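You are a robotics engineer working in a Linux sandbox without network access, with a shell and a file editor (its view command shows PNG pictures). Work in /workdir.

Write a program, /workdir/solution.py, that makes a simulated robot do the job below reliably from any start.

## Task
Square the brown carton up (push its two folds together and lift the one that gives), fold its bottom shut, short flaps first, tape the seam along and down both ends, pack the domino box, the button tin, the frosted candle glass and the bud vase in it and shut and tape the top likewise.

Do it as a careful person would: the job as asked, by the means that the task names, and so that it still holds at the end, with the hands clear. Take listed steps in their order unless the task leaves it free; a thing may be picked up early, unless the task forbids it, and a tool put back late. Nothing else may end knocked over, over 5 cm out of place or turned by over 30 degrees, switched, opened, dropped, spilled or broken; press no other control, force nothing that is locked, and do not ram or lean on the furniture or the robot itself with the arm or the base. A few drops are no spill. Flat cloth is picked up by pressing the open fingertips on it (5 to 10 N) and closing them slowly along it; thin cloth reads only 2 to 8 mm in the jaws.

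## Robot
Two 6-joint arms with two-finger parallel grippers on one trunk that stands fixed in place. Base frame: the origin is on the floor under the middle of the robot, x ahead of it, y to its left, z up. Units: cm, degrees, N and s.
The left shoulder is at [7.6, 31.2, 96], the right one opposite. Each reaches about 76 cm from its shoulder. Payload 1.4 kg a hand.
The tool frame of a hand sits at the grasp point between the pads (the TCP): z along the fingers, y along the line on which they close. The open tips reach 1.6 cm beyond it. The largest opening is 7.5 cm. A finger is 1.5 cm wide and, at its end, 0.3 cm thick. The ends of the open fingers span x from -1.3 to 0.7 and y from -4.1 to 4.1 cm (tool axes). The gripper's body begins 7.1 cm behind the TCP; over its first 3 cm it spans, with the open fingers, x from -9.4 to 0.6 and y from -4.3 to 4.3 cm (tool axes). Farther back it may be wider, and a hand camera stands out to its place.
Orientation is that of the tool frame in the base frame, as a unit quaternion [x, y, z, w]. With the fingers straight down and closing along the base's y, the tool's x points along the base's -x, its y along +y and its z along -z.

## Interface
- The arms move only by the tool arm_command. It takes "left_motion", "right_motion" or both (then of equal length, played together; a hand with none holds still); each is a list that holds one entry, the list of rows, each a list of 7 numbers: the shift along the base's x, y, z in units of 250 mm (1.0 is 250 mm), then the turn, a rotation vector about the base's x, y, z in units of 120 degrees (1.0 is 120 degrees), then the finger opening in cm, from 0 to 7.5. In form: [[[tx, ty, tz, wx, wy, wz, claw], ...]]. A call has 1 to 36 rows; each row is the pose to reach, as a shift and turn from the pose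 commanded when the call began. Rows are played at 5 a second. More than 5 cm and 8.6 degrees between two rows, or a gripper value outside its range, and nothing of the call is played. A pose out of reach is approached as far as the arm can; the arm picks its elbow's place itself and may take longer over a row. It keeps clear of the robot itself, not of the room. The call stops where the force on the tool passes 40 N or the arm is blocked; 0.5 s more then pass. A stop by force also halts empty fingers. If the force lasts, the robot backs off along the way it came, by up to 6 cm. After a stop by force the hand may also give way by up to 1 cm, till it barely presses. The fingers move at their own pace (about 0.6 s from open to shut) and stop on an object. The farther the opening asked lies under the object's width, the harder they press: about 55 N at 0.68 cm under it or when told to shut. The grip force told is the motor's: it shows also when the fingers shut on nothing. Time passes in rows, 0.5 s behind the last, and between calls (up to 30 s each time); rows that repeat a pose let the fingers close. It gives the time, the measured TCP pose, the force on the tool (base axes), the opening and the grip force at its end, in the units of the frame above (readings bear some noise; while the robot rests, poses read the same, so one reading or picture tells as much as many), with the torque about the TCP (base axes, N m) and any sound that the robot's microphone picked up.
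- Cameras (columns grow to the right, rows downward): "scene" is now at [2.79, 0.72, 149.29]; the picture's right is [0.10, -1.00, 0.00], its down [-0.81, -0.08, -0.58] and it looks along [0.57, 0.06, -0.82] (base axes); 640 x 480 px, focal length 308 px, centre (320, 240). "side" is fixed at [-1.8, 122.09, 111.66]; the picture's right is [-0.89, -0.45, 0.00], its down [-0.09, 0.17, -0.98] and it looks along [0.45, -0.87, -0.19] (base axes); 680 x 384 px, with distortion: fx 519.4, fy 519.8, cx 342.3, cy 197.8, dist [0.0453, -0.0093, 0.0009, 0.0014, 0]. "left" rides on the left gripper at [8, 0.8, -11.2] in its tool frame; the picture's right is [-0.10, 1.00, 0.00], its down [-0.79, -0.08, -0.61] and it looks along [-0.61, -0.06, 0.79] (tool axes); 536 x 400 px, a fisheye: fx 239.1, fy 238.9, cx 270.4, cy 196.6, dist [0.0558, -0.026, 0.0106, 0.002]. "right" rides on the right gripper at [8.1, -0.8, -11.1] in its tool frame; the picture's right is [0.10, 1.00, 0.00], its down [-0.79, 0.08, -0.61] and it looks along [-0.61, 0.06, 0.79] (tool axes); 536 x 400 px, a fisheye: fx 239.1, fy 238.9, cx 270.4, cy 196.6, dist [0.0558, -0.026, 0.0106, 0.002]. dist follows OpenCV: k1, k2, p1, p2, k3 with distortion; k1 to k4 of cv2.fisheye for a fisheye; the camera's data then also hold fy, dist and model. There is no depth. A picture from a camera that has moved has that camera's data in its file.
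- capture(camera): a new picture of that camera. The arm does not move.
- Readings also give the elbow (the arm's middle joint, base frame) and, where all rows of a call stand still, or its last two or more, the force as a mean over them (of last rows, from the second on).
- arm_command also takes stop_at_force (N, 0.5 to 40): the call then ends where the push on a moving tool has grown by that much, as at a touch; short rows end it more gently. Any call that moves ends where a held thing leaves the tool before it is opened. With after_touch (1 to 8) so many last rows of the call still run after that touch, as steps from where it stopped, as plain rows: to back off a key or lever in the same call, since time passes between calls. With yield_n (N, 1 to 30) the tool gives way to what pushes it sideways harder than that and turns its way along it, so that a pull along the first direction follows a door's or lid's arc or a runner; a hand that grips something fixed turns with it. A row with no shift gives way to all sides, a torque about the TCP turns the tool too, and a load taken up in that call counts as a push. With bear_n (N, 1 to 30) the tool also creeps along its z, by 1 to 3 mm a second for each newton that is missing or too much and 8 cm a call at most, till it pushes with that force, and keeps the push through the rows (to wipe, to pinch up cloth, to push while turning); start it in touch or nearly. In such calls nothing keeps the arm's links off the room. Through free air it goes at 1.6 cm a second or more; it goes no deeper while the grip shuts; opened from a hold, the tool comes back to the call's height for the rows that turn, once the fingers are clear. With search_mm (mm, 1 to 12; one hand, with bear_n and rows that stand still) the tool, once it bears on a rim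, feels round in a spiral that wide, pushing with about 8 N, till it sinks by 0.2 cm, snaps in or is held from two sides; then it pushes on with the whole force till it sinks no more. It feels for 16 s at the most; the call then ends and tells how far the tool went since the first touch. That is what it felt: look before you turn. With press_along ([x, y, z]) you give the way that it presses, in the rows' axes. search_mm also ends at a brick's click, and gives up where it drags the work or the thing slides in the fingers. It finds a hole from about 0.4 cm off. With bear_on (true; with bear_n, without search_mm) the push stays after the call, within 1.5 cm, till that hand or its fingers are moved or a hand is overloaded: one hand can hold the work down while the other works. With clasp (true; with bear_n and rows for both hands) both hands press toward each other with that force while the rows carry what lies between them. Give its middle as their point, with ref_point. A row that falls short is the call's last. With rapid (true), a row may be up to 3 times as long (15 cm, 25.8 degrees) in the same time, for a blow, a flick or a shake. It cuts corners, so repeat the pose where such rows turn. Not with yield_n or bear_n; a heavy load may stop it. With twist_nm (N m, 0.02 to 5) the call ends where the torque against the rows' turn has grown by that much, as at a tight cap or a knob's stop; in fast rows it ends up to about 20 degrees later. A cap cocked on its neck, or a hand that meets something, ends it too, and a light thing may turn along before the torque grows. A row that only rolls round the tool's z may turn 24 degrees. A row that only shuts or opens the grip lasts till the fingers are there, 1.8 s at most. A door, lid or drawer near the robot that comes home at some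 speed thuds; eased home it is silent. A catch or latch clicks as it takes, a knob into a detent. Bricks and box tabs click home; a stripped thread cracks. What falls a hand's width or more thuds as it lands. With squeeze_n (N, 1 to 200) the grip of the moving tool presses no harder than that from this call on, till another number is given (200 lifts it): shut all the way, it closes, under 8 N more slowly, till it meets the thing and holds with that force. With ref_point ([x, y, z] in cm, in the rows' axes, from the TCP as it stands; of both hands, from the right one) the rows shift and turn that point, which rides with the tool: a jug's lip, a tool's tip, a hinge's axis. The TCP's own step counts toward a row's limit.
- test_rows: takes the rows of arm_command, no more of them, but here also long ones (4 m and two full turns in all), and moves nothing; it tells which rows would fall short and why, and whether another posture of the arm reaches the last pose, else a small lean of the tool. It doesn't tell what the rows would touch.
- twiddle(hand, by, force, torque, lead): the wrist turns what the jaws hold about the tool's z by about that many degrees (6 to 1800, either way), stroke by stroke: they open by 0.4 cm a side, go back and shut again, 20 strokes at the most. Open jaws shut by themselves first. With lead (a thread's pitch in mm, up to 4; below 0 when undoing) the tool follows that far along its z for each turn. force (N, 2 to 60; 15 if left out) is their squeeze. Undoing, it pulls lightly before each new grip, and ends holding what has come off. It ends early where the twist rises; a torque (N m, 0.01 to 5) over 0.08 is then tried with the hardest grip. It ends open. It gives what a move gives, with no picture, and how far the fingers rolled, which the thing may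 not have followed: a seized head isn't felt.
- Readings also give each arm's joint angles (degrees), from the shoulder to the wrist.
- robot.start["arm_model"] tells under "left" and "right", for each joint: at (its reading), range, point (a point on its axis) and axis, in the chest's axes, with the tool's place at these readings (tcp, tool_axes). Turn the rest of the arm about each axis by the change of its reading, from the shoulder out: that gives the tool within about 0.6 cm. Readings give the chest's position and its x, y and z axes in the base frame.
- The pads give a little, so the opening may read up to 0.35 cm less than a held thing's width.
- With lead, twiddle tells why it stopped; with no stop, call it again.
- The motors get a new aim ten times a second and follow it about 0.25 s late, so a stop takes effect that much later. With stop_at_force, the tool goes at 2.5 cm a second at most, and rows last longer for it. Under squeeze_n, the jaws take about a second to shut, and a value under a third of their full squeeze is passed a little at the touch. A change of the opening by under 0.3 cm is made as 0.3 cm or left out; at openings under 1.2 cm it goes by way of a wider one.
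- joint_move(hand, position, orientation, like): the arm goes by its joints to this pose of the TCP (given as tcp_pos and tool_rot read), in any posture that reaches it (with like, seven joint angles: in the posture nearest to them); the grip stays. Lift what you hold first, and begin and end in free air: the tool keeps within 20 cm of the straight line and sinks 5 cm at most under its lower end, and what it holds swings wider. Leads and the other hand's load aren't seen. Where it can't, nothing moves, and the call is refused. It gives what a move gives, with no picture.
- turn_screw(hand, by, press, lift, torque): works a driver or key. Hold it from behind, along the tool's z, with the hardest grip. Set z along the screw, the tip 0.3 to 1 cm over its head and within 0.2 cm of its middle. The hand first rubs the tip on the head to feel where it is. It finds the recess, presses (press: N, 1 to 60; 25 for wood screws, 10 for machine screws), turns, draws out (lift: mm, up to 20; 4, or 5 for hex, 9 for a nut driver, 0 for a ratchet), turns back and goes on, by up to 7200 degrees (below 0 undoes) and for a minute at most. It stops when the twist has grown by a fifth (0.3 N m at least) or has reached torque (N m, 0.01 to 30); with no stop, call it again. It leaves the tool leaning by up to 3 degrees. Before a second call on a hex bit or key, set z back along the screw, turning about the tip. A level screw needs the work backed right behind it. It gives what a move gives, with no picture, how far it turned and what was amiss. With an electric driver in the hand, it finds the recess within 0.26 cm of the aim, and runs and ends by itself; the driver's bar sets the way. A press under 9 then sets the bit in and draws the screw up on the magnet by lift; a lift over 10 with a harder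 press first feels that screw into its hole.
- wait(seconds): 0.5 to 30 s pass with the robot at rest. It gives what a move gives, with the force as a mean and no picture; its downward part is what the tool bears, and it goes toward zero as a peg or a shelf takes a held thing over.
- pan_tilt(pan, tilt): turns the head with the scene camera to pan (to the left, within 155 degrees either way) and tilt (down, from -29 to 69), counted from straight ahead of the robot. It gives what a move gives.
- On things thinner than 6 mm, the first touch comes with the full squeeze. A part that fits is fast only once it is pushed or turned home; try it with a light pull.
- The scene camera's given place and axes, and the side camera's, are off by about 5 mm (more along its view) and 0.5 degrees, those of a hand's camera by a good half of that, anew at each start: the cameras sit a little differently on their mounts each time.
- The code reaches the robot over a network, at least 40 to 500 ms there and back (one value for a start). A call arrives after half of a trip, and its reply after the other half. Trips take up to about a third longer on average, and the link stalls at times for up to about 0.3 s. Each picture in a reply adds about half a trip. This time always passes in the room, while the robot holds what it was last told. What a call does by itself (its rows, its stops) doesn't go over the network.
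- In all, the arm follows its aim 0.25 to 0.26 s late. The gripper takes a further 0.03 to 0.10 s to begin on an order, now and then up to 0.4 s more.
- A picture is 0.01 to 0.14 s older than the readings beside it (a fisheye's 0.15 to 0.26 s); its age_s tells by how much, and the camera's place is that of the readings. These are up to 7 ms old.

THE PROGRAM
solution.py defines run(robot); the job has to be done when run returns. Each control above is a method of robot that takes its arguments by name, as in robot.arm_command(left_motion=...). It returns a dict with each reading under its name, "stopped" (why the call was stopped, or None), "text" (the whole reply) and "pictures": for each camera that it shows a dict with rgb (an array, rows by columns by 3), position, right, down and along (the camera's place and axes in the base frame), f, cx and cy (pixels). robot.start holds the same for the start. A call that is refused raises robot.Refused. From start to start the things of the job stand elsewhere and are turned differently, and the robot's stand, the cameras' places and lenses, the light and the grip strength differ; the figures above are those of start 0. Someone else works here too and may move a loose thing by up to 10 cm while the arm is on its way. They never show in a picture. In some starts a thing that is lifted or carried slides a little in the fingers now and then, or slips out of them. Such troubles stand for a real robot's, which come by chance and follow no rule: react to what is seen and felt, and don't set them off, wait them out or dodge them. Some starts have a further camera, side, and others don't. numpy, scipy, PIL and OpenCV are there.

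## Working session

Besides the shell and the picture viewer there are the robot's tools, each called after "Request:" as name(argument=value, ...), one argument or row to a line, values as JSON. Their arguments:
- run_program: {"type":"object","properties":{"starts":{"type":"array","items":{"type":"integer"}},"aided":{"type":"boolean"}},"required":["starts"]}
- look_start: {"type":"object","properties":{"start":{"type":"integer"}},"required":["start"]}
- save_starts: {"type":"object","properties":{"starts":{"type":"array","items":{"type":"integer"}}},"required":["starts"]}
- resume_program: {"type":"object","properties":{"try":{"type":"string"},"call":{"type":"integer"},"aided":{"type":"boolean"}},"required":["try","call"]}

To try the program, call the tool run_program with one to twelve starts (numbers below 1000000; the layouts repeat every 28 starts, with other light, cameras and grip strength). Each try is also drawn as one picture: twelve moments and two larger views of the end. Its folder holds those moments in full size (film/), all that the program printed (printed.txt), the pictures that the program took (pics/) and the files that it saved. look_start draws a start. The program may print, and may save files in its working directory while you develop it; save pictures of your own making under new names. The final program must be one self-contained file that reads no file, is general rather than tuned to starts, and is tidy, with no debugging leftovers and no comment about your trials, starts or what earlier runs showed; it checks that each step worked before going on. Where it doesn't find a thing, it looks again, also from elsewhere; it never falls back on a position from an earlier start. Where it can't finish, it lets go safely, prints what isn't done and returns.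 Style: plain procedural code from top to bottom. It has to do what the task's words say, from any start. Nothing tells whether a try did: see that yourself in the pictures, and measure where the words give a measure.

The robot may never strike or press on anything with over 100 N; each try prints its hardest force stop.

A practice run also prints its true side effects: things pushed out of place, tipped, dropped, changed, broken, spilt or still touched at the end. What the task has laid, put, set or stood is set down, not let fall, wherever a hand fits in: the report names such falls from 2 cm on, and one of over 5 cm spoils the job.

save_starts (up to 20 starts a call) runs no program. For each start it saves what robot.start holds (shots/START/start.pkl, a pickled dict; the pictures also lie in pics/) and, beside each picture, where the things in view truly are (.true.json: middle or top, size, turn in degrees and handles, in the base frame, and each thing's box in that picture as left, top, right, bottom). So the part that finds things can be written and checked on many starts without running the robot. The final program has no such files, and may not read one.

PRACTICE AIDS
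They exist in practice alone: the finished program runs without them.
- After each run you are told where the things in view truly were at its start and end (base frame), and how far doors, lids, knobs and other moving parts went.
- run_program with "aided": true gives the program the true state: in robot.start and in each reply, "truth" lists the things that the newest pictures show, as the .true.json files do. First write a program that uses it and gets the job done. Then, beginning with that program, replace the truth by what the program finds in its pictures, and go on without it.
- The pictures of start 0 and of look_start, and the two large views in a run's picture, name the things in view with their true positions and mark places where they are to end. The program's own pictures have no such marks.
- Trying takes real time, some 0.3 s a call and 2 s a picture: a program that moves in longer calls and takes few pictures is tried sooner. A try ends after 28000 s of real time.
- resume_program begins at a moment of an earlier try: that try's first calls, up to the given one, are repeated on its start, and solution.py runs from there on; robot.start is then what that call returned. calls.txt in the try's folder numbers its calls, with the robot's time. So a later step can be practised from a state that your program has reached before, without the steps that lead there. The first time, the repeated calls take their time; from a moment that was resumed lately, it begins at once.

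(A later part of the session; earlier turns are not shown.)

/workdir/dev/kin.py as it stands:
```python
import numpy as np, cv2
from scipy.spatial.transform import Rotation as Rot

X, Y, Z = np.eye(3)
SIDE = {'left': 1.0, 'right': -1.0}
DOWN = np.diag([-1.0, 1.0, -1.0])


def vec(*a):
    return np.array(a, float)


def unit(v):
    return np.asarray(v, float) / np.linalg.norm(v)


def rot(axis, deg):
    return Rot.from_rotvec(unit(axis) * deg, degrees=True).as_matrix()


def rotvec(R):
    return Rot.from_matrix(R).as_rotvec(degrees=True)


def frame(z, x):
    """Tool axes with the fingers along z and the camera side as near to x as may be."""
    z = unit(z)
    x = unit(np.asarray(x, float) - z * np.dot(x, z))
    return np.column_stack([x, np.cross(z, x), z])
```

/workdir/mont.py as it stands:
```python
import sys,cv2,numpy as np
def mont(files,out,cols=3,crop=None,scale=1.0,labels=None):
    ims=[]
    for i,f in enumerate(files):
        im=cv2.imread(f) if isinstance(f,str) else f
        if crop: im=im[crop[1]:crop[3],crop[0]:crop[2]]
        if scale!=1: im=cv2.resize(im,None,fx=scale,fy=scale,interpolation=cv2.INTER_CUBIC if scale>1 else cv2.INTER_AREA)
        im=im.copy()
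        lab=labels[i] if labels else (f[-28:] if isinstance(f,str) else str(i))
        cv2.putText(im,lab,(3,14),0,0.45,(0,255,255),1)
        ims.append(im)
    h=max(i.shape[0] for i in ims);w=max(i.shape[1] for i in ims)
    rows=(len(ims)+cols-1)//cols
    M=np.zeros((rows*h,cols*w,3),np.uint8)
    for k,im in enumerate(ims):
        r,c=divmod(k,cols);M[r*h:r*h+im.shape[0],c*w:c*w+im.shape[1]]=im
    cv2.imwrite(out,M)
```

```bash
cd /workdir; cat >> dev/kin.py <<'E'


LOW = vec(-148, -88, 2, -88, 2, -118)
HIGH = vec(173, 118, 175, 88, 178, 118)


def joints_for(hand, p, R):
    """The six joint angles of a pose, and the degrees left to the nearest joint's end (below 0: out of reach)."""
    s = SIDE[hand]
    w = p - 16.63 * R[:, 2] - 4.4 * R[:, 0] - vec(6, 30 * s, 96)
    pan = np.degrees(np.arctan2(w[1], w[0]))
    A = rot(Z, -pan) @ R
    pitch = np.arctan2(A[0, 2], A[2, 2]) % (2 * np.pi)
    lean = np.degrees(np.arcsin(np.clip(A[1, 2], -1, 1)))
    u, v = np.hypot(w[0], w[1]) - 2 - 7.4 * np.sin(pitch), w[2] - 7.4 * np.cos(pitch)
    c = (u * u + v * v - 26.4 ** 2 - 25.224 ** 2) / (2 * 26.4 * 25.224)
    bend = np.arccos(np.clip(c, -1, 1))
    q2 = np.degrees(np.arctan2(u, v) - np.arctan2(25.224 * np.sin(bend), 26.4 + 25.224 * np.cos(bend)))
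    q4 = np.degrees(bend) + 13.76
    B = (rot(Y, np.degrees(pitch)) @ rot(X, -lean)).T @ A
    roll = np.degrees(np.arctan2(B[1, 0], B[0, 0]))
    q = vec(-s * pan, q2, q4, np.degrees(pitch) - q2 - q4, 90 + s * lean, -s * roll)
    room = min((q - LOW).min(), (HIGH - q).min(), np.degrees(bend) - 10 if c < 1 else -10 - 100 * (c - 1))
    return q, room
E
python3 - <<'E'
import pickle,numpy as np,sys
sys.path.insert(0,'/workdir/dev')
from kin import *
print(joints_for('left',vec(52.57, -0.39, 90.4),Rot.from_quat([-0.008, 0.973, -0.006, 0.23]).as_matrix()),[35.0, 60.6, 0.0, 31.4, 65.3, 104.5, 33.1])
for s in [0,3,7,20]:
  d=pickle.load(open(f'/workdir/shots/{s}/start.pkl','rb'))
  for h in ('left','right'):
    print(np.round(joints_for(h,vec(*d[h+'_tcp_pos']),Rot.from_quat(d[h+'_tool_rot']).as_matrix())[0],1),d[h+'_joint angles'])
E
```

```text
(array([ 35.02458798,  60.88431869,  30.91619633,  65.64775092,
       104.50435879,  33.05991382]), np.float64(7.156196328574492)) [35.0, 60.6, 0.0, 31.4, 65.3, 104.5, 33.1]
[-37.2   4.9 101.6  73.6  90.5 -36.5] [-37.2, 4.9, 0.0, 101.6, 73.6, 90.5, -36.5]
[31.3 15.5 88.1 76.2 89.4 30.5] [31.3, 15.6, 0.0, 88.1, 76.2, 89.4, 30.5]
[13.2  9.2 96.  74.8 90.4 12.8] [13.1, 9.2, 0.0, 96.0, 74.8, 90.3, 12.8]
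[-26.9   5.8 100.9  73.8  90.6 -26.3] [-26.9, 5.8, 0.0, 100.9, 73.8, 90.6, -26.3]
[-28.5   5.4 100.9  74.3  90.7 -27.8] [-28.5, 5.4, 0.0, 100.9, 74.3, 90.7, -27.8]
[24.8  5.3 90.2 84.6 89.5 24.3] [24.7, 5.3, 0.0, 90.2, 84.6, 89.5, 24.2]
[-28.2   5.6 100.3  74.1  90.5 -27.6] [-28.2, 5.6, 0.0, 100.3, 74.0, 90.5, -27.6]
[14.6 11.3 93.6 76.3 89.5 14.1] [14.6, 11.3, 0.0, 93.6, 76.3, 89.5, 14.2]
```

```bash
cd /workdir; cat > dev/mot.py <<'E'
import json, pickle
G = {}


def begin(robot, resume=None):
    G['robot'] = robot
    G['last'] = robot.start
    G['aim'] = {h: list(pose(h)) + [robot.start[h + '_gripper_width']] for h in SIDE}
    G['n'] = 0
    G['truth'] = {}
    if resume:
        G['aim'] = {h: [np.array(a[0]), np.array(a[1]), a[2]] for h, a in resume['aim'].items()}
        G['n'] = resume['n']
        G['mem'] = resume.get('mem', {})
    note(robot.start)


def note(r):
    for t in r.get('truth') or []:
        G['truth'][t['name']] = t


def pose(hand):
    r = G['last']
    return vec(*r[hand + '_tcp_pos']), Rot.from_quat(r[hand + '_tool_rot']).as_matrix()


def force(hand):
    return vec(*G['last'][hand + '_force'])


def call(name, **kw):
    G['n'] += 1
    r = getattr(G['robot'], name)(**kw)
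    note(r)
    if 'left_tcp_pos' in r:
        G['last'] = r
    return r


def keep():
    with open('state_%d.json' % G['n'], 'w') as f:
        json.dump({'aim': {h: [a[0].tolist(), a[1].tolist(), a[2]] for h, a in G['aim'].items()}, 'n': G['n'], 'mem': G.get('mem', {})}, f)


def show(tag='', hands=SIDE):
    r = G['last']
    s = '#%d %s t=%.1f' % (G['n'], tag, r['time'])
    for h in hands:
        p, R = pose(h)
        s += ' | %s p%s e%s r%s F%s g%.2f/%.0f' % (h[0].upper(), p.round(1), (p - G['aim'][h][0]).round(1), rotvec(R @ G['aim'][h][1].T).round(0), force(h).round(0), r[h + '_gripper_width'], r[h + '_gripper_force'])
    extra = [l for l in r['text'].split('\n') if not l.startswith(('left_', 'right_', 'time', 'chest', 'head', 'left joints', 'right joints'))]
    print(s, r['stopped'] or '', extra or '')


def move(left=None, right=None, speed=20.0, turn=40.0, **how):
    """Takes one or both hands through their waypoints (place, axes, opening), in step with each other."""
    ways = {h: (w if isinstance(w, list) else [w]) for h, w in (('left', left), ('right', right)) if w is not None}
    tracks = {h: [] for h in ways}
    at = {h: list(G['aim'][h]) for h in ways}
    for k in range(max(len(w) for w in ways.values())):
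        to = {}
        for h, w in ways.items():
            point = list(w[min(k, len(w) - 1)]) + [None, None]
            to[h] = [at[h][i] if point[i] is None else point[i] for i in range(3)]
            to[h][0] = np.asarray(to[h][0], float)
        spin = {h: rotvec(to[h][1] @ at[h][1].T) for h in ways}
        n = max(max(np.linalg.norm(to[h][0] - at[h][0]) * 5 / speed, np.linalg.norm(spin[h]) * 5 / turn, 1) for h in ways)
        n = int(np.ceil(n - 1e-6))
        for h in ways:
            for f in np.arange(1, n + 1) / n:
                tracks[h].append([at[h][0] + f * (to[h][0] - at[h][0]), Rot.from_rotvec(f * spin[h], degrees=True).as_matrix() @ at[h][1], to[h][2]])
        at = to
    count = len(next(iter(tracks.values())))
    for h in ways:
        room = min(joints_for(h, p, R)[1] for p, R, g in tracks[h])
        if room < 0:
            print('OUT OF REACH', h, room, [joints_for(h, p, R)[0].round(0) for p, R, g in tracks[h] if joints_for(h, p, R)[1] == room][0])
    for first in range(0, count, 36):
        rows = {}
        for h in ways:
            p0, R0, _ = G['aim'][h]
            rows[h + '_motion'] = [[[*map(float, (p - p0) / 25), *map(float, rotvec(R @ R0.T) / 120), float(g)] for p, R, g in tracks[h][first:first + 36]]]
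        r = call('arm_command', **rows, **how)
        for h in ways:
            G['aim'][h] = list(tracks[h][first:first + 36][-1])
            if r['stopped']:
                G['aim'][h][:2] = pose(h)
        keep()
        show(hands=ways)
        if r['stopped']:
            break
    return r


def snap(camera):
    r = call('capture', camera=camera)
    keep()
    return r['pictures'][camera]


def tell(*names):
    for n in sorted(G['truth']):
        t = G['truth'][n]
        if any(k in n for k in names):
            print('   ', n.replace('brown carton', 'C'), *[('%s=%s' % (k[0], t[k])) for k in ('centre', 'top', 'yaw', 'tilt', 'now', 'axis') if k in t])


np.set_printoptions(suppress=True, linewidth=200)
E
cat > mk.sh <<'E'
#!/bin/bash
# usage: mk.sh main.py [run_dir call]
cat dev/kin.py dev/mot.py $EXTRA > solution.py
if [ -n "$2" ]; then echo "RESUME = $(cat runs/$2*/state_$3.json)" >> solution.py; else echo "RESUME = None" >> solution.py; fi
cat $1 >> solution.py
E
chmod +x mk.sh
cat > dev/e1.py <<'E'
def look_from(hand, cam, target, up):
    """Tool pose that puts the hand camera at cam looking at target, fingers to the 'up' side of the picture."""
    a = unit(np.asarray(target, float) - cam)
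    R = frame(a, -np.asarray(up, float))
    R = R @ rot(Y, 37.5 + 12)
    return np.asarray(cam, float) - R @ vec(8, 0.8 * SIDE[hand], -11.1), R

def run(robot):
    begin(robot)
    nose = vec(52, -43, 77)
    for p, R in [(vec(53,-41,85), rot(Z,0)@rot(Y,-25)@DOWN), (vec(58,-42,86), rot(Y,-35)@DOWN@rot(Z,0)), (vec(50,-42,86), DOWN@rot(Z,90)), (vec(50,-46,85), DOWN@rot(Z,90)),(vec(45,-40,86), DOWN@rot(Z,90)),(vec(38,-40,86), DOWN@rot(Z,90)), (vec(50,-40,86), DOWN@rot(Z,0)), (vec(50,-42,84), DOWN@rot(Z,-80)), (vec(48,-38,85), DOWN@rot(Z,-80)),(vec(36,-40,85), DOWN@rot(Z,-80))]:
        print(joints_for('right',p,R))
        move(right=(vec(*p[:2],90),R))
        move(right=(p,R))
        snap('right')
    move(right=(vec(30,-43,95),DOWN))
    move(left=(vec(55,5,104),rot(Y,-85)@DOWN))
    snap('left')
    move(left=(vec(58,-8,106),rot(Y,-85)@DOWN))
    snap('left')
E
./mk.sh dev/e1.py
```

```text
(no output)
```

Request:
run_program(
  starts=[3],
)

```text
start 3: the program crashed; ended at 0 s after 1 calls; force stops 0; side effects: none; picture: runs/004_start3/film.png
truly, at the start (base frame, cm): brown carton middle [34.5, 5.5, 74.2], turned -90.0 degrees; domino box middle [55.8, 20.7, 75.7], turned -171.0 degrees; brown carton inside top [30.0, 5.5, 81.8], turned -90.0 degrees; button tin middle [54.7, 30.5, 75.7], turned 125.0 degrees; frosted candle glass middle [54.8, -4.5, 77.2], turned -79.0 degrees; bud vase middle [51.6, -26.7, 77.6], turned -38.0 degrees; tall shaker middle [31.5, 26.0, 78.7], turned -81.0 degrees; red tape gun middle [39.9, -40.8, 76.9], turned 6.0 degrees; brown carton left wall middle [34.5, 9.0, 74.8], turned to 2.0 degrees (shut 90.0, open 0.0); short shaker middle [27.5, 40.0, 76.7], turned -101.0 degrees; brown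 carton left bottom flap middle [26.0, 9.0, 74.8], turned to 0.0 degrees (shut 90.0, open 0.0); brown carton left top flap middle [43.0, 9.0, 74.8], turned to 0.0 degrees (shut 90.0, open 0.0); brown carton front bottom flap middle [25.6, 5.5, 74.2], turned to 0.0 degrees (shut 90.0, open 0.0); brown carton front top flap middle [43.4, 5.5, 74.2], turned to 0.0 degrees (shut 90.0, open 0.0); brown carton right bottom flap middle [26.0, -13.0, 74.4], turned to -0.0 degrees (shut 90.0, open 0.0); brown carton right wall middle [34.5, -13.0, 74.4], turned to 2.0 degrees (shut 90.0, open 0.0)
truly, at the end (base frame, cm): brown carton middle [34.5, 5.5, 74.2], turned -90.0 degrees; domino box middle [55.8, 20.7, 75.7], turned -171.0 degrees; brown carton inside top [30.0, 5.5, 81.8], turned -90.0 degrees; button tin middle [54.7, 30.5, 75.7], turned 125.0 degrees; frosted candle glass middle [54.8, -4.5, 77.2], turned -79.0 degrees; bud vase middle [51.6, -26.7, 77.6], turned -38.0 degrees; tall shaker middle [31.5, 26.0, 78.7], turned -81.0 degrees; red tape gun middle [39.9, -40.8, 76.9], turned 6.0 degrees; brown carton left wall middle [34.5, 9.0, 74.8], turned to 2.0 degrees (shut 90.0, open 0.0); short shaker middle [27.5, 40.0, 76.7], turned -101.0 degrees; brown carton left bottom flap middle [26.0, 9.0, 74.8], turned to 0.0 degrees (shut 90.0, open 0.0); brown carton left top flap middle [43.0, 9.0, 74.8], turned to 0.0 degrees (shut 90.0, open 0.0); brown carton front bottom flap middle [25.6, 5.5, 74.2], turned to 0.0 degrees (shut 90.0, open 0.0); brown carton front top flap middle [43.4, 5.5, 74.2], turned to 0.0 degrees (shut 90.0, open 0.0); brown carton right bottom flap middle [26.0, -13.0, 74.4], turned to -0.0 degrees (shut 90.0, open 0.0); brown carton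 right wall middle [34.5, -13.0, 74.4], turned to 2.0 degrees (shut 90.0, open 0.0)
truly, parts that move: brown carton left wall turns from 90 (shut) to 0 (open) degrees: 2 at the start, 2 to 2 on the way, 2 at the end; brown carton left bottom flap turns from 90 (shut) to 0 (open) degrees: 0 at the start, 0 to 0 on the way, 0 at the end; brown carton left top flap turns from 90 (shut) to 0 (open) degrees: 0 at the start, 0 to 0 on the way, 0 at the end; brown carton front bottom flap turns from 90 (shut) to 0 (open) degrees: 0 at the start, 0 to 0 on the way, 0 at the end; brown carton front top flap turns from 90 (shut) to 0 (open) degrees: 0 at the start, 0 to 0 on the way, 0 at the end; brown carton right bottom flap turns from 90 (shut) to 0 (open) degrees: -0 at the start, -0 to -0 on the way, -0 at the end; brown carton right wall turns from 90 (shut) to 0 (open) degrees: 2 at the start, 2 to 2 on the way, 2 at the end
(array([-14.04862866,  38.2913479 ,  84.07216965,  33.2963691 ,  84.11174633, -12.77769718]), np.float64(54.703630895775134))
Traceback (most recent call last):
  File "solution.py", line 176, in run
    move(right=(vec(*p[:2],90),R))
    ~~~~^^^^^^^^^^^^^^^^^^^^^^^^^^
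  File "solution.py", line 137, in move
    r = call('arm_command', **rows, **how)
  File "solution.py", line 87, in call
    r = getattr(G['robot'], name)(**kw)
Refused: 7.51 is not a number from 0 to 7.5
```

```bash
cd /workdir; sed -i "s/\[robot.start\[h + '_gripper_width'\]\]/[min(7.5, max(0.0, robot.start[h + '_gripper_width']))]/" dev/mot.py
cat >> dev/mot.py <<'E'
_out = open('log.txt', 'w')


def print(*a):
    _out.write(' '.join(str(x) for x in a) + '\n')
    _out.flush()
E
./mk.sh dev/e1.py
```

```text
(no output)
```

Request:
run_program(
  starts=[3],
  aided=true,
)

```text
start 3: the program ran to its end; ended at 36 s after 35 calls; force stops 0; side effects: none; picture: runs/005_start3/film.png
truly, at the start (base frame, cm): brown carton middle [34.5, 5.5, 74.2], turned -90.0 degrees; domino box middle [55.8, 20.7, 75.7], turned -171.0 degrees; brown carton inside top [30.0, 5.5, 81.8], turned -90.0 degrees; button tin middle [54.7, 30.5, 75.7], turned 125.0 degrees; frosted candle glass middle [54.8, -4.5, 77.2], turned -79.0 degrees; bud vase middle [51.6, -26.7, 77.6], turned -38.0 degrees; tall shaker middle [31.5, 26.0, 78.7], turned -81.0 degrees; red tape gun middle [39.9, -40.8, 76.9], turned 6.0 degrees; brown carton left wall middle [34.5, 9.0, 74.8], turned to 2.0 degrees (shut 90.0, open 0.0); short shaker middle [27.5, 40.0, 76.7], turned -101.0 degrees; brown carton left bottom flap middle [26.0, 9.0, 74.8], turned to 0.0 degrees (shut 90.0, open 0.0); brown carton left top flap middle [43.0, 9.0, 74.8], turned to 0.0 degrees (shut 90.0, open 0.0); brown carton front bottom flap middle [25.6, 5.5, 74.2], turned to 0.0 degrees (shut 90.0, open 0.0); brown carton front top flap middle [43.4, 5.5, 74.2], turned to 0.0 degrees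 (shut 90.0, open 0.0); brown carton right bottom flap middle [26.0, -13.0, 74.4], turned to -0.0 degrees (shut 90.0, open 0.0); brown carton right wall middle [34.5, -13.0, 74.4], turned to 2.0 degrees (shut 90.0, open 0.0)
truly, at the end (base frame, cm): domino box middle [55.8, 20.7, 75.7], turned -171.0 degrees; brown carton inside top [30.0, 5.5, 81.8], turned -90.0 degrees; button tin middle [54.7, 30.5, 75.7], turned 125.0 degrees; frosted candle glass middle [54.8, -4.5, 77.2], turned -79.0 degrees; bud vase middle [51.6, -26.7, 77.6], turned -38.0 degrees; red tape gun middle [39.9, -40.8, 76.9], turned 6.0 degrees; leaflet middle [72.9, -2.0, 87.3], turned -90.0 degrees; brown carton back top flap middle [43.4, -9.5, 75.1], turned to 0.0 degrees (shut 90.0, open 0.0); brown carton right top flap middle [43.0, -13.0, 74.4], turned to -0.0 degrees (shut 90.0, open 0.0); brown carton right bottom flap middle [26.0, -13.0, 74.4], turned to -0.0 degrees (shut 90.0, open 0.0); brown carton right wall middle [34.5, -13.0, 74.4], turned to 2.0 degrees (shut 90.0, open 0.0); brown carton front top flap middle [43.4, 5.5, 74.2], turned to 0.0 degrees (shut 90.0, open 0.0); brown carton left top flap middle [43.0, 9.0, 74.8], turned to 0.0 degrees (shut 90.0, open 0.0); brown carton back bottom flap middle [25.6, -9.5, 75.1], turned to 0.0 degrees (shut 90.0, open 0.0); brown carton back wall middle [34.5, -9.5, 75.1], turned to 178.0 degrees (shut 90.0, open 0.0); brown carton left wall middle [34.5, 9.0, 74.8], turned to 2.0 degrees (shut 90.0, open 0.0)
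truly, parts that move: brown carton left wall turns from 90 (shut) to 0 (open) degrees: 2 at the start, 2 to 2 on the way, 2 at the end; brown carton left bottom flap turns from 90 (shut) to 0 (open) degrees: 0 at the start, 0 to 0 on the way, 0 at the end; brown carton left top flap turns from 90 (shut) to 0 (open) degrees: 0 at the start, 0 to 0 on the way, 0 at the end; brown carton front bottom flap turns from 90 (shut) to 0 (open) degrees: 0 at the start, 0 to 0 on the way, 0 at the end; brown carton front top flap turns from 90 (shut) to 0 (open) degrees: 0 at the start, 0 to 0 on the way, 0 at the end; brown carton right bottom flap turns from 90 (shut) to 0 (open) degrees: -0 at the start, -0 to -0 on the way, -0 at the end; brown carton right wall turns from 90 (shut) to 0 (open) degrees: 2 at the start, 2 to 2 on the way, 2 at the end; brown carton right top flap turns from 90 (shut) to 0 (open) degrees: -0 at the start, -0 to -0 on the way, -0 at the end
```

```bash
cd /workdir; cut -c1-170 runs/005_start3/log.txt | grep -v array; python3 -c "
from mont import *
import glob
fs=sorted(glob.glob('runs/005_start3/pics/0*png'))[4:]
mont([cv2.imread(f)[::-1,::-1] for f in fs],'v/a.png',cols=4,scale=0.92,labels=[f[-14:] for f in fs])
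"
```

```text
#1  t=2.0 | R p[ 52.  -41.2  90. ] e[-1.  -0.2  0. ] r[-1.  1.  0.] F[-5.  1. -2.] g7.51/0  
#2  t=3.0 | R p[ 52.7 -41.3  85.5] e[-0.3 -0.3  0.5] r[-0.  1.  0.] F[-0. -0.  2.] g7.51/0  
#4  t=4.2 | R p[ 57.6 -42.1  90.3] e[-0.4 -0.1  0.3] r[-1.  0.  0.] F[-5.  2. -0.] g7.51/0  
#5  t=5.0 | R p[ 57.7 -42.1  86.6] e[-0.3 -0.1  0.6] r[-1.  1.  0.] F[-0.  1.  2.] g7.51/0  
#7  t=8.3 | R p[ 50.  -42.1  90.6] e[-0.  -0.1  0.6] r[-1. -1.  1.] F[-7.  4. -2.] g7.51/0  
#8  t=9.1 | R p[ 49.6 -42.   86.8] e[-0.4  0.   0.8] r[-0.  1.  1.] F[1. 1. 1.] g7.51/0  
#10  t=10.3 | R p[ 51.1 -46.7  91.1] e[ 1.1 -0.7  1.1] r[-2. -3. -1.] F[-6.  2. -1.] g7.51/0  
#11  t=11.3 | R p[ 49.7 -46.   85.2] e[-0.3 -0.   0.2] r[ 0.  1. -0.] F[ 3. -2. -1.] g7.51/0  
#13  t=12.7 | R p[ 45.1 -40.4  89.9] e[ 0.1 -0.4 -0.1] r[-0.  1.  0.] F[ 4. -2.  2.] g7.51/0  
#14  t=13.5 | R p[ 44.5 -40.2  86.7] e[-0.5 -0.2  0.7] r[-0.  1.  0.] F[ 0. -0.  2.] g7.51/0  
#16  t=14.9 | R p[ 38.6 -40.   89.9] e[ 0.5 -0.  -0.1] r[-0. -0. -0.] F[ 4. -1.  1.] g7.51/0  
#17  t=15.7 | R p[ 37.6 -39.6  86.7] e[-0.4  0.4  0.7] r[-0.  1. -0.] F[-0.  0.  1.] g7.51/0  
#19  t=19.3 | R p[ 50.5 -40.2  90.6] e[ 0.5 -0.2  0.6] r[-1. -2. -1.] F[ 1. -1.  2.] g7.51/0  
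#20  t=20.1 | R p[ 48.8 -40.   85.1] e[-1.2  0.  -0.9] r[ 0.  3. -1.] F[ 7. -1. -0.] g7.51/0  
#22  t=23.0 | R p[ 49.7 -42.3  89. ] e[-0.3 -0.3 -1. ] r[-0.  1. -2.] F[ 8. -2.  1.] g7.51/0  
#23  t=24.0 | R p[ 49.6 -42.2  84.6] e[-0.4 -0.2  0.6] r[-0.  1. -1.] F[ 2. -1.  1.] g7.51/0  
#25  t=25.1 | R p[ 48.5 -38.1  89.6] e[ 0.5 -0.1 -0.4] r[-0. -1.  1.] F[-0.  0.  1.] g7.51/0  
#26  t=26.2 | R p[ 48.1 -38.1  85.9] e[ 0.1 -0.1  0.9] r[-0. -0.  1.] F[-0. -1.  0.] g7.51/0  
#28  t=27.7 | R p[ 36.5 -39.9  90.1] e[0.5 0.1 0.1] r[-0.  0. -1.] F[3. 0. 2.] g7.51/0  
#29  t=28.8 | R p[ 36.  -39.9  85.8] e[0.  0.1 0.8] r[-0.  0. -0.] F[-0.  0.  1.] g7.51/0  
#31  t=31.5 | R p[ 30.  -43.1  94.2] e[-0.1 -0.1 -0.8] r[-0.  1.  2.] F[-0.  1. -2.] g7.51/0  
#32  t=34.5 | L p[ 55.1   5.3 103.9] e[ 0.1  0.3 -0.1] r[-0.  1. -0.] F[1. 1. 1.] g7.51/0  
#34  t=36.0 | L p[ 58.   -8.2 107.1] e[ 0.  -0.2  1.1] r[-1. -1. -1.] F[-4.  4. -1.] g7.51/0  
```

View /workdir/v/a.png

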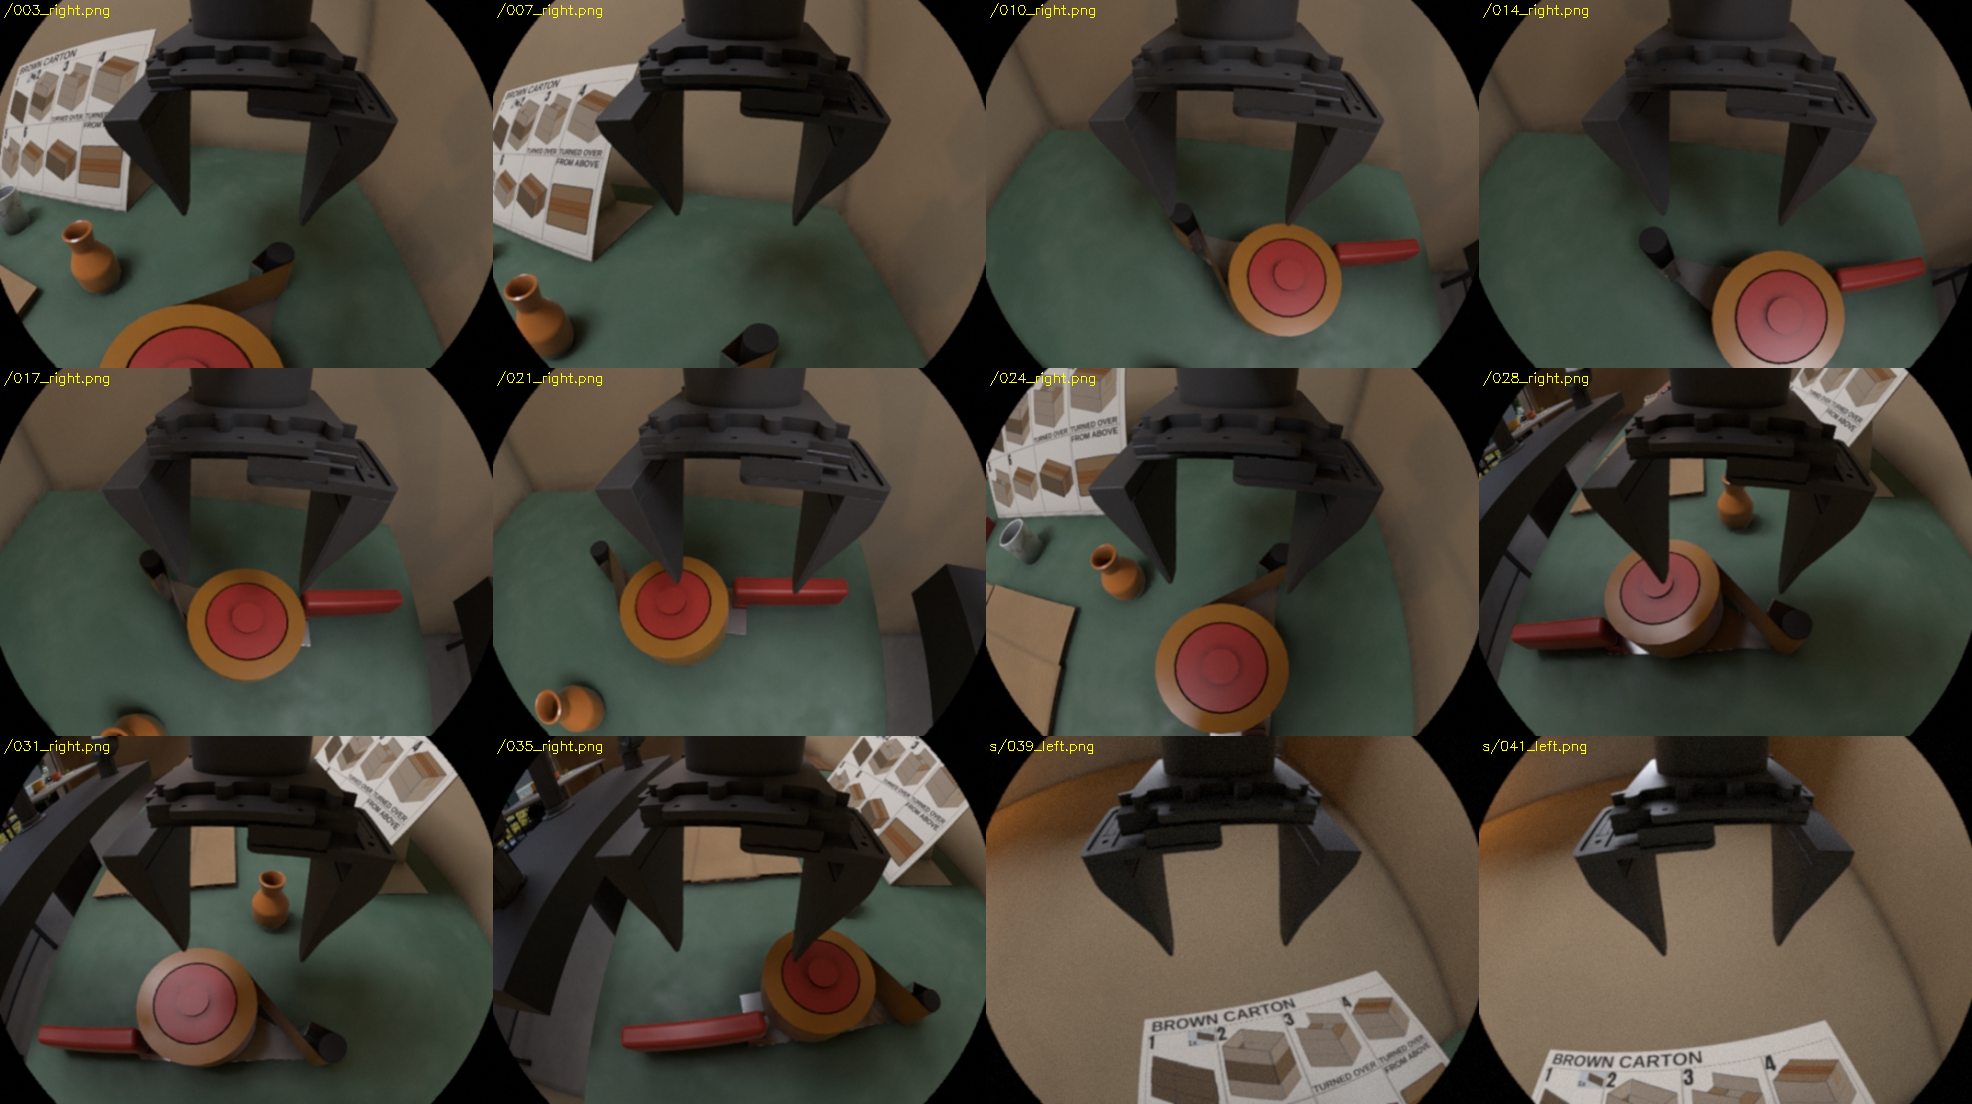

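```bash
cd /workdir; cat > dev/cam.py <<'E'


def project(pic, pts):
    """Pixels at which a picture shows these points."""
    d = np.asarray(pts, float) - pic['position']
    x, y, z = d @ np.asarray(pic['right']), d @ np.asarray(pic['down']), d @ np.asarray(pic['along'])
    if pic.get('model') == 'fisheye':
        r = np.hypot(x, y) + 1e-9
        a = np.arctan2(r, z)
        k = pic['dist']
        s = a * (1 + k[0] * a ** 2 + k[1] * a ** 4 + k[2] * a ** 6 + k[3] * a ** 8) / r
    else:
        s = 1 / np.maximum(z, 1e-3)
    return np.stack([pic['cx'] + pic['f'] * x * s, pic['cy'] + pic.get('fy', pic['f']) * y * s], -1)


def rays(pic, px):
    px = np.asarray(px, float)
    x, y = (px[..., 0] - pic['cx']) / pic['f'], (px[..., 1] - pic['cy']) / pic.get('fy', pic['f'])
    z = np.ones_like(x)
    if pic.get('model') == 'fisheye':
        r = np.hypot(x, y) + 1e-9
        a, k = r.copy(), pic['dist']
        for _ in range(8):
            a = r / (1 + k[0] * a ** 2 + k[1] * a ** 4 + k[2] * a ** 6 + k[3] * a ** 8)
        x, y, z = x * np.sin(a) / r, y * np.sin(a) / r, np.cos(a)
    d = x[..., None] * pic['right'] + y[..., None] * pic['down'] + z[..., None] * pic['along']
    return d / np.linalg.norm(d, axis=-1, keepdims=True)


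def on_level(pic, px, z):
    d = rays(pic, px)
    return pic['position'] + d * ((z - pic['position'][2]) / d[..., 2])[..., None]


def plane_view(pic, origin, u, v, us, vs, image=None):
    """The picture laid on a plane: columns run along u, rows along v."""
    pts = np.asarray(origin, float) + us[None, :, None] * np.asarray(u, float) + vs[:, None, None] * np.asarray(v, float)
    px = project(pic, pts).astype(np.float32)
    return cv2.remap(pic['rgb'] if image is None else image, px[..., 0], px[..., 1], cv2.INTER_LINEAR)
E
cat > tl.py <<'E'
import json,glob,cv2,numpy as np,pickle
exec(open('/workdir/dev/kin.py').read());exec(open('/workdir/dev/cam.py').read())
from mont import mont
np.set_printoptions(suppress=True,linewidth=200,precision=2)
def load(f):
    p=json.load(open(f[:-4]+'.json'))
    p={k:(np.array(v) if isinstance(v,list) else v) for k,v in p.items()}
    p['rgb']=cv2.imread(f)[...,::-1].copy();return p
def pics(run,cam=''):
    return sorted(glob.glob(f'/workdir/runs/{run}*/pics/*{cam}.png'),key=lambda f:int(f.split('/')[-1].split('_')[0]))
def bgr(a): return np.ascontiguousarray(a[...,::-1])
def gam(a,g=0.6): return (255*(a/255.)**g).astype(np.uint8)
def pin(p,target,fov=30,n=400,up=Z):
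    a=unit(np.asarray(target,float)-p['position']);u=unit(np.cross(a,up));v=np.cross(a,u)
    s=np.linspace(-1,1,n)*np.tan(np.radians(fov/2))
    return plane_view(p,p['position']+a,u,v,s,s)
E
python3 - <<'E'
from tl import *
fs=pics('005','right')[1:]
ims=[];L=[]
for k in [3,4,7,8]:
    p=load(fs[k])
    im=gam(bgr(plane_view(p,vec(0,0,79.4),X,-Y,np.arange(22,59,1/24),np.arange(32,50,1/24))))
    for x in range(22,59,2): cv2.line(im,((x-22)*24,0),((x-22)*24,8),(255,255,255));cv2.putText(im,str(x),((x-22)*24-8,428),0,.4,(255,255,255))
    for y in range(32,50,2): cv2.putText(im,str(-y),(0,(y-32)*24+4),0,.4,(255,255,255))
    ims.append(im);L.append(str(p['position']))
mont(ims,'v/a.png',cols=2,labels=L)
ims=[]
for k in [0,1,2,3,4,6,7,8]:
    p=load(fs[k]);ims.append(gam(bgr(pin(p,vec(53.5,-43,77.5),32,440)),0.5))
mont(ims,'v/b.png',cols=4,labels=[str(load(fs[k])['position']) for k in [0,1,2,3,4,6,7,8]])
E
```

```text
(no output)
```

View /workdir/v/a.png

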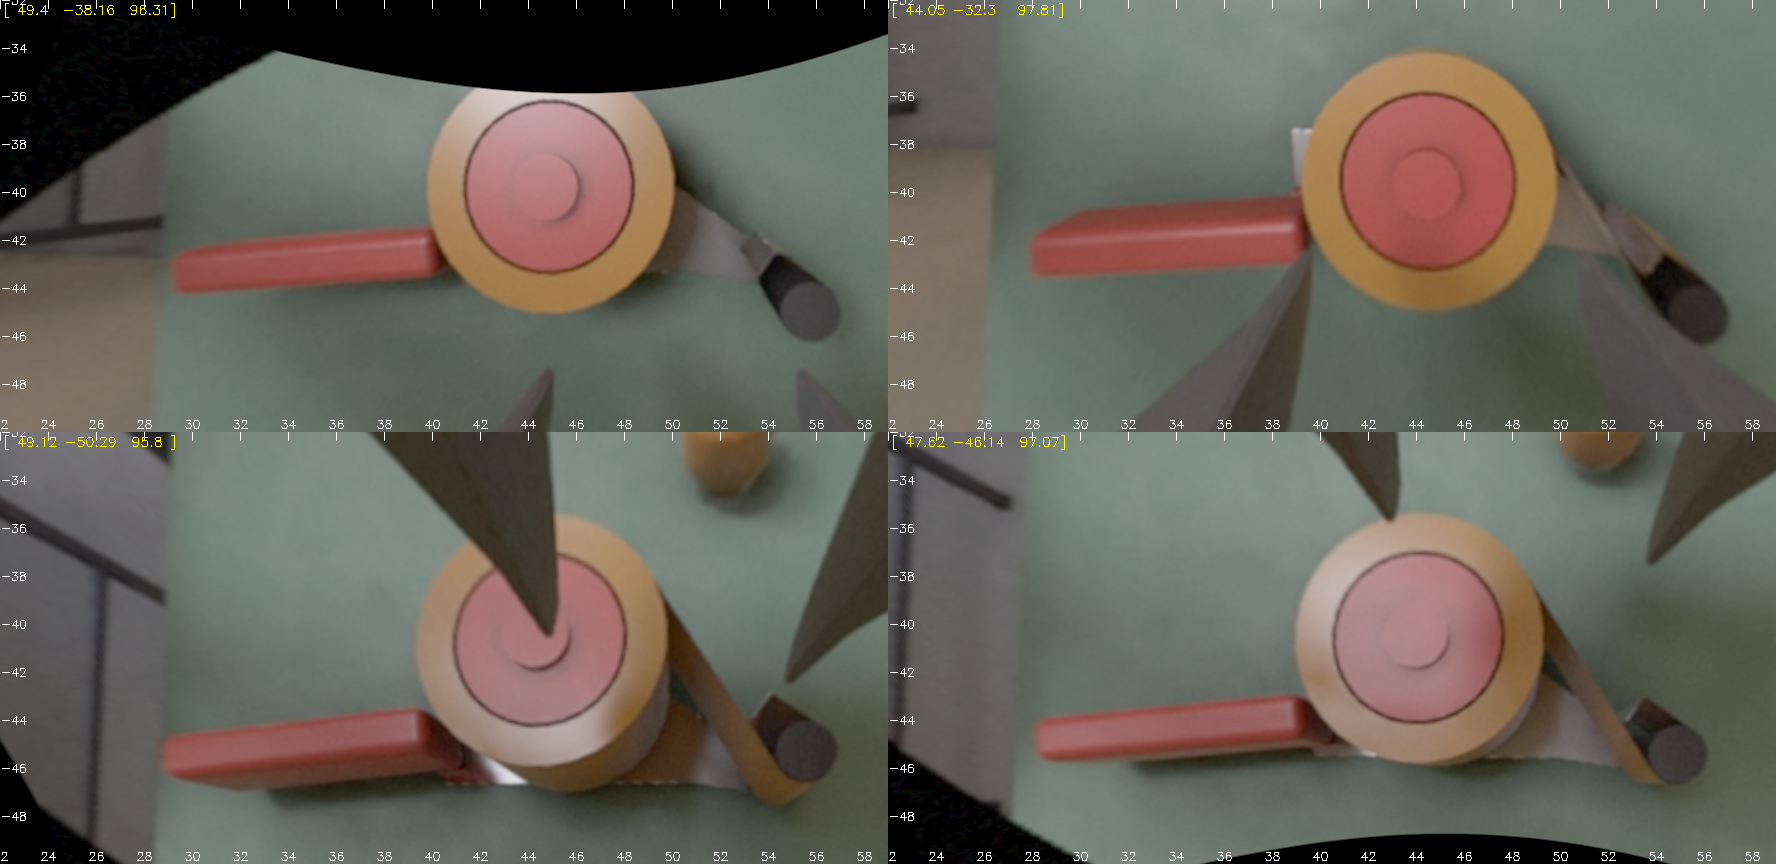

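View /workdir/v/b.png

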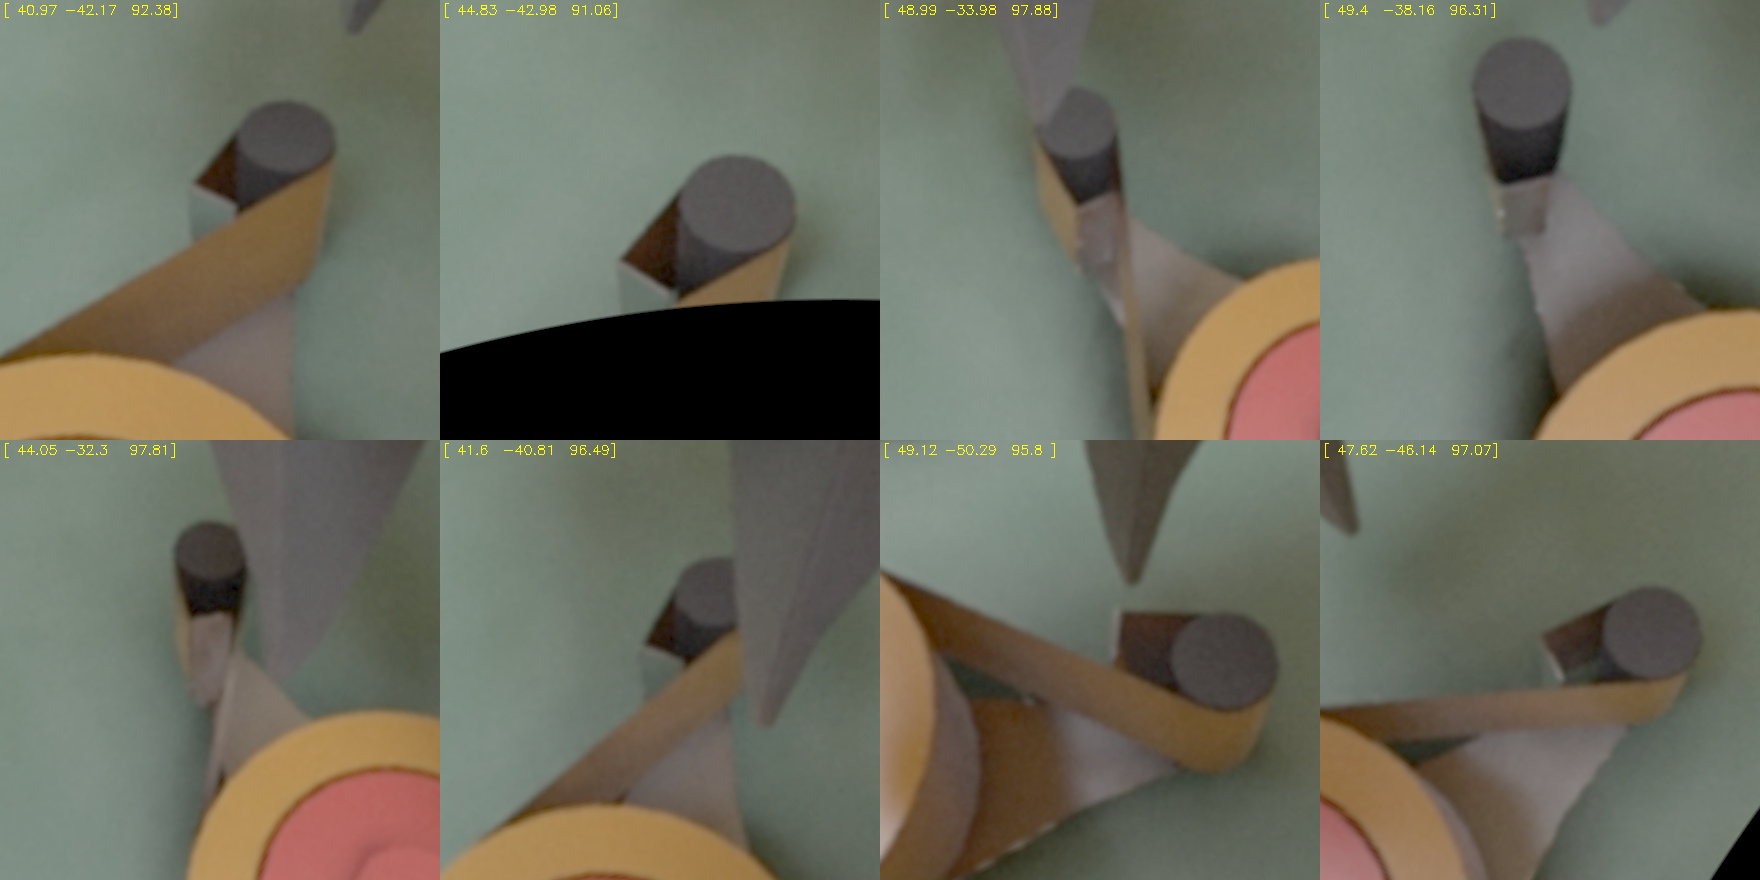

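```bash
cd /workdir
cat > dev/e2.py <<'E'
def cframe():
    t = G['truth']['brown carton inside']
    a = rot(Z, t['yaw'] + 90)
    return vec(*t['top'][:2], 74) + 4.5 * a[:, 0], a

def angles():
    print('     ', {n[13:]: t['now'] for n, t in sorted(G['truth'].items()) if 'now' in t}, G['truth']['brown carton inside'])

def run(robot):
    begin(robot)
    c, A = cframe()
    W = lambda x, y, z: c + A @ vec(x, y, z)
    RL = A @ rot(X, -35) @ DOWN
    RR = A @ DOWN
    move(left=(W(0, 13.5, 16), RL, 0), right=(W(0, -28.5, 16), RR, 0))
    move(left=(W(0, 13.5, 4), RL, 0), right=(W(0, -28.5, 4), RR, 0))
    for z in (3, 2, 1.5, 1, 0.5, 0):
        move(left=(W(0, 13.5, z), RL, 0), right=(W(0, -28.5, z), RR, 0))
    move(left=(W(0, 13.5, 0.8), RL, 0), right=(W(0, -28.5, 0.8), RR, 0))
    snap('scene'); angles()
    for k in (1, 1.5, 2, 2.5, 3):
        move(left=(W(0, 13.5-k, 0.8), RL, 0), right=(W(0, -28.5+k, 0.8), RR, 0))
        angles()
    snap('scene'); angles()
    for a in (8, 16, 25, 35, 45, 55, 65, 75, 85, 95):
        r = np.radians(a)
        move(right=(W(0, -11 - 14.5 * np.cos(r) - 0.5 * np.sin(r), 0.8 + 13.5 * np.sin(r)), RR, 0), speed=8)
        angles()
        if a in (16, 45, 75, 95): snap('scene'); angles()
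    snap('side')
    move(right=(W(0, -20, 16), RR, 0), speed=5)
    snap('scene'); angles()
    call('wait', seconds=5); angles()
    snap('scene'); angles()
E
./mk.sh dev/e2.py
```

```text
(no output)
```

Request:
run_program(
  starts=[2],
  aided=true,
)

```text
start 2: the program ran to its end; ended at 34 s after 35 calls; force stops 0; side effects: sold carton is still touched; sold carton right is still touched; sold carton left is still touched; picture: runs/006_start2/film.png
truly, at the start (base frame, cm): brown carton middle [45.9, 0.6, 74.2], turned -94.0 degrees; domino box middle [76.9, 38.0, 75.7], turned -177.0 degrees; brown carton inside top [41.4, 0.9, 81.8], turned -94.0 degrees; button tin middle [66.2, 24.9, 75.7], turned 152.0 degrees; frosted candle glass middle [71.4, -9.8, 77.2], turned 155.0 degrees; bud vase middle [73.3, -26.9, 77.6], turned -66.0 degrees; brown carton back bottom flap middle [35.9, -13.7, 75.1], turned to 0.0 degrees (shut 90.0, open 0.0); brown carton right bottom flap middle [36.0, -17.3, 74.4], turned to -0.0 degrees (shut 90.0, open 0.0); brown carton back wall middle [44.7, -14.4, 75.1], turned to 178.0 degrees (shut 90.0, open 0.0); short shaker middle [42.5, 40.0, 76.7], turned -101.0 degrees; brown carton front bottom flap middle [37.0, 1.2, 74.2], turned to 0.0 degrees (shut 90.0, open 0.0); brown carton left bottom flap middle [37.6, 4.7, 74.8], turned to 0.0 degrees (shut 90.0, open 0.0); brown carton back top flap middle [53.6, -15.0, 75.1], turned to 0.0 degrees (shut 90.0, open 0.0); brown carton left wall middle [46.1, 4.1, 74.8], turned to 2.0 degrees (shut 90.0, open 0.0); tall shaker middle [46.5, 26.0, 78.7], turned -81.0 degrees; brown carton front top flap middle [54.7, -0.1, 74.2], turned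 to 0.0 degrees (shut 90.0, open 0.0)
truly, at the end (base frame, cm): brown carton middle [45.2, 1.4, 78.3], turned -95.0 degrees; domino box middle [76.9, 38.0, 75.7], turned -177.0 degrees; brown carton inside top [41.0, 4.7, 85.4], turned -95.0 degrees; button tin middle [66.2, 24.9, 75.7], turned 152.0 degrees; frosted candle glass middle [71.4, -9.8, 77.2], turned 155.0 degrees; bud vase middle [73.3, -26.9, 77.6], turned -66.0 degrees; brown carton left wall middle [45.5, 4.9, 77.6], turned to 2.0 degrees (shut 90.0, open 0.0); brown carton right wall middle [43.7, -15.6, 85.4], turned to 2.0 degrees (shut 90.0, open 0.0); brown carton left top flap middle [54.0, 4.1, 77.6], turned to 0.0 degrees (shut 90.0, open 0.0); brown carton back wall middle [44.0, -12.1, 84.7], turned to 178.0 degrees (shut 90.0, open 0.0); brown carton right bottom flap middle [35.2, -14.8, 85.4], turned to -0.0 degrees (shut 90.0, open 0.0); brown carton left bottom flap middle [37.1, 5.7, 77.6], turned to 0.0 degrees (shut 90.0, open 0.0); tall shaker middle [46.5, 26.1, 78.7], turned -81.0 degrees; brown carton front top flap middle [54.1, 0.6, 78.3], turned to 0.0 degrees (shut 90.0, open 0.0); brown carton back top flap middle [52.8, -12.9, 84.7], turned to 0.0 degrees (shut 90.0, open 0.0); brown carton back bottom flap middle [35.1, -11.3, 84.7], turned to 0.0 degrees (shut 90.0, open 0.0)
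truly, parts that move: brown carton back bottom flap turns from 90 (shut) to 0 (open) degrees: 0 at the start, 0 to 0 on the way, 0 at the end; brown carton right bottom flap turns from 90 (shut) to 0 (open) degrees: -0 at the start, -0 to -0 on the way, -0 at the end; brown carton back wall turns from 90 (shut) to 0 (open) degrees: 178 at the start, 178 to 178 on the way, 178 at the end; brown carton front bottom flap turns from 90 (shut) to 0 (open) degrees: 0 at the start, 0 to 0 on the way, -0 at the end; brown carton left bottom flap turns from 90 (shut) to 0 (open) degrees: 0 at the start, 0 to 0 on the way, 0 at the end; brown carton back top flap turns from 90 (shut) to 0 (open) degrees: 0 at the start, 0 to 0 on the way, 0 at the end; brown carton left wall turns from 90 (shut) to 0 (open) degrees: 2 at the start, 2 to 2 on the way, 2 at the end; brown carton front top flap turns from 90 (shut) to 0 (open) degrees: 0 at the start, 0 to 0 on the way, 0 at the end
```

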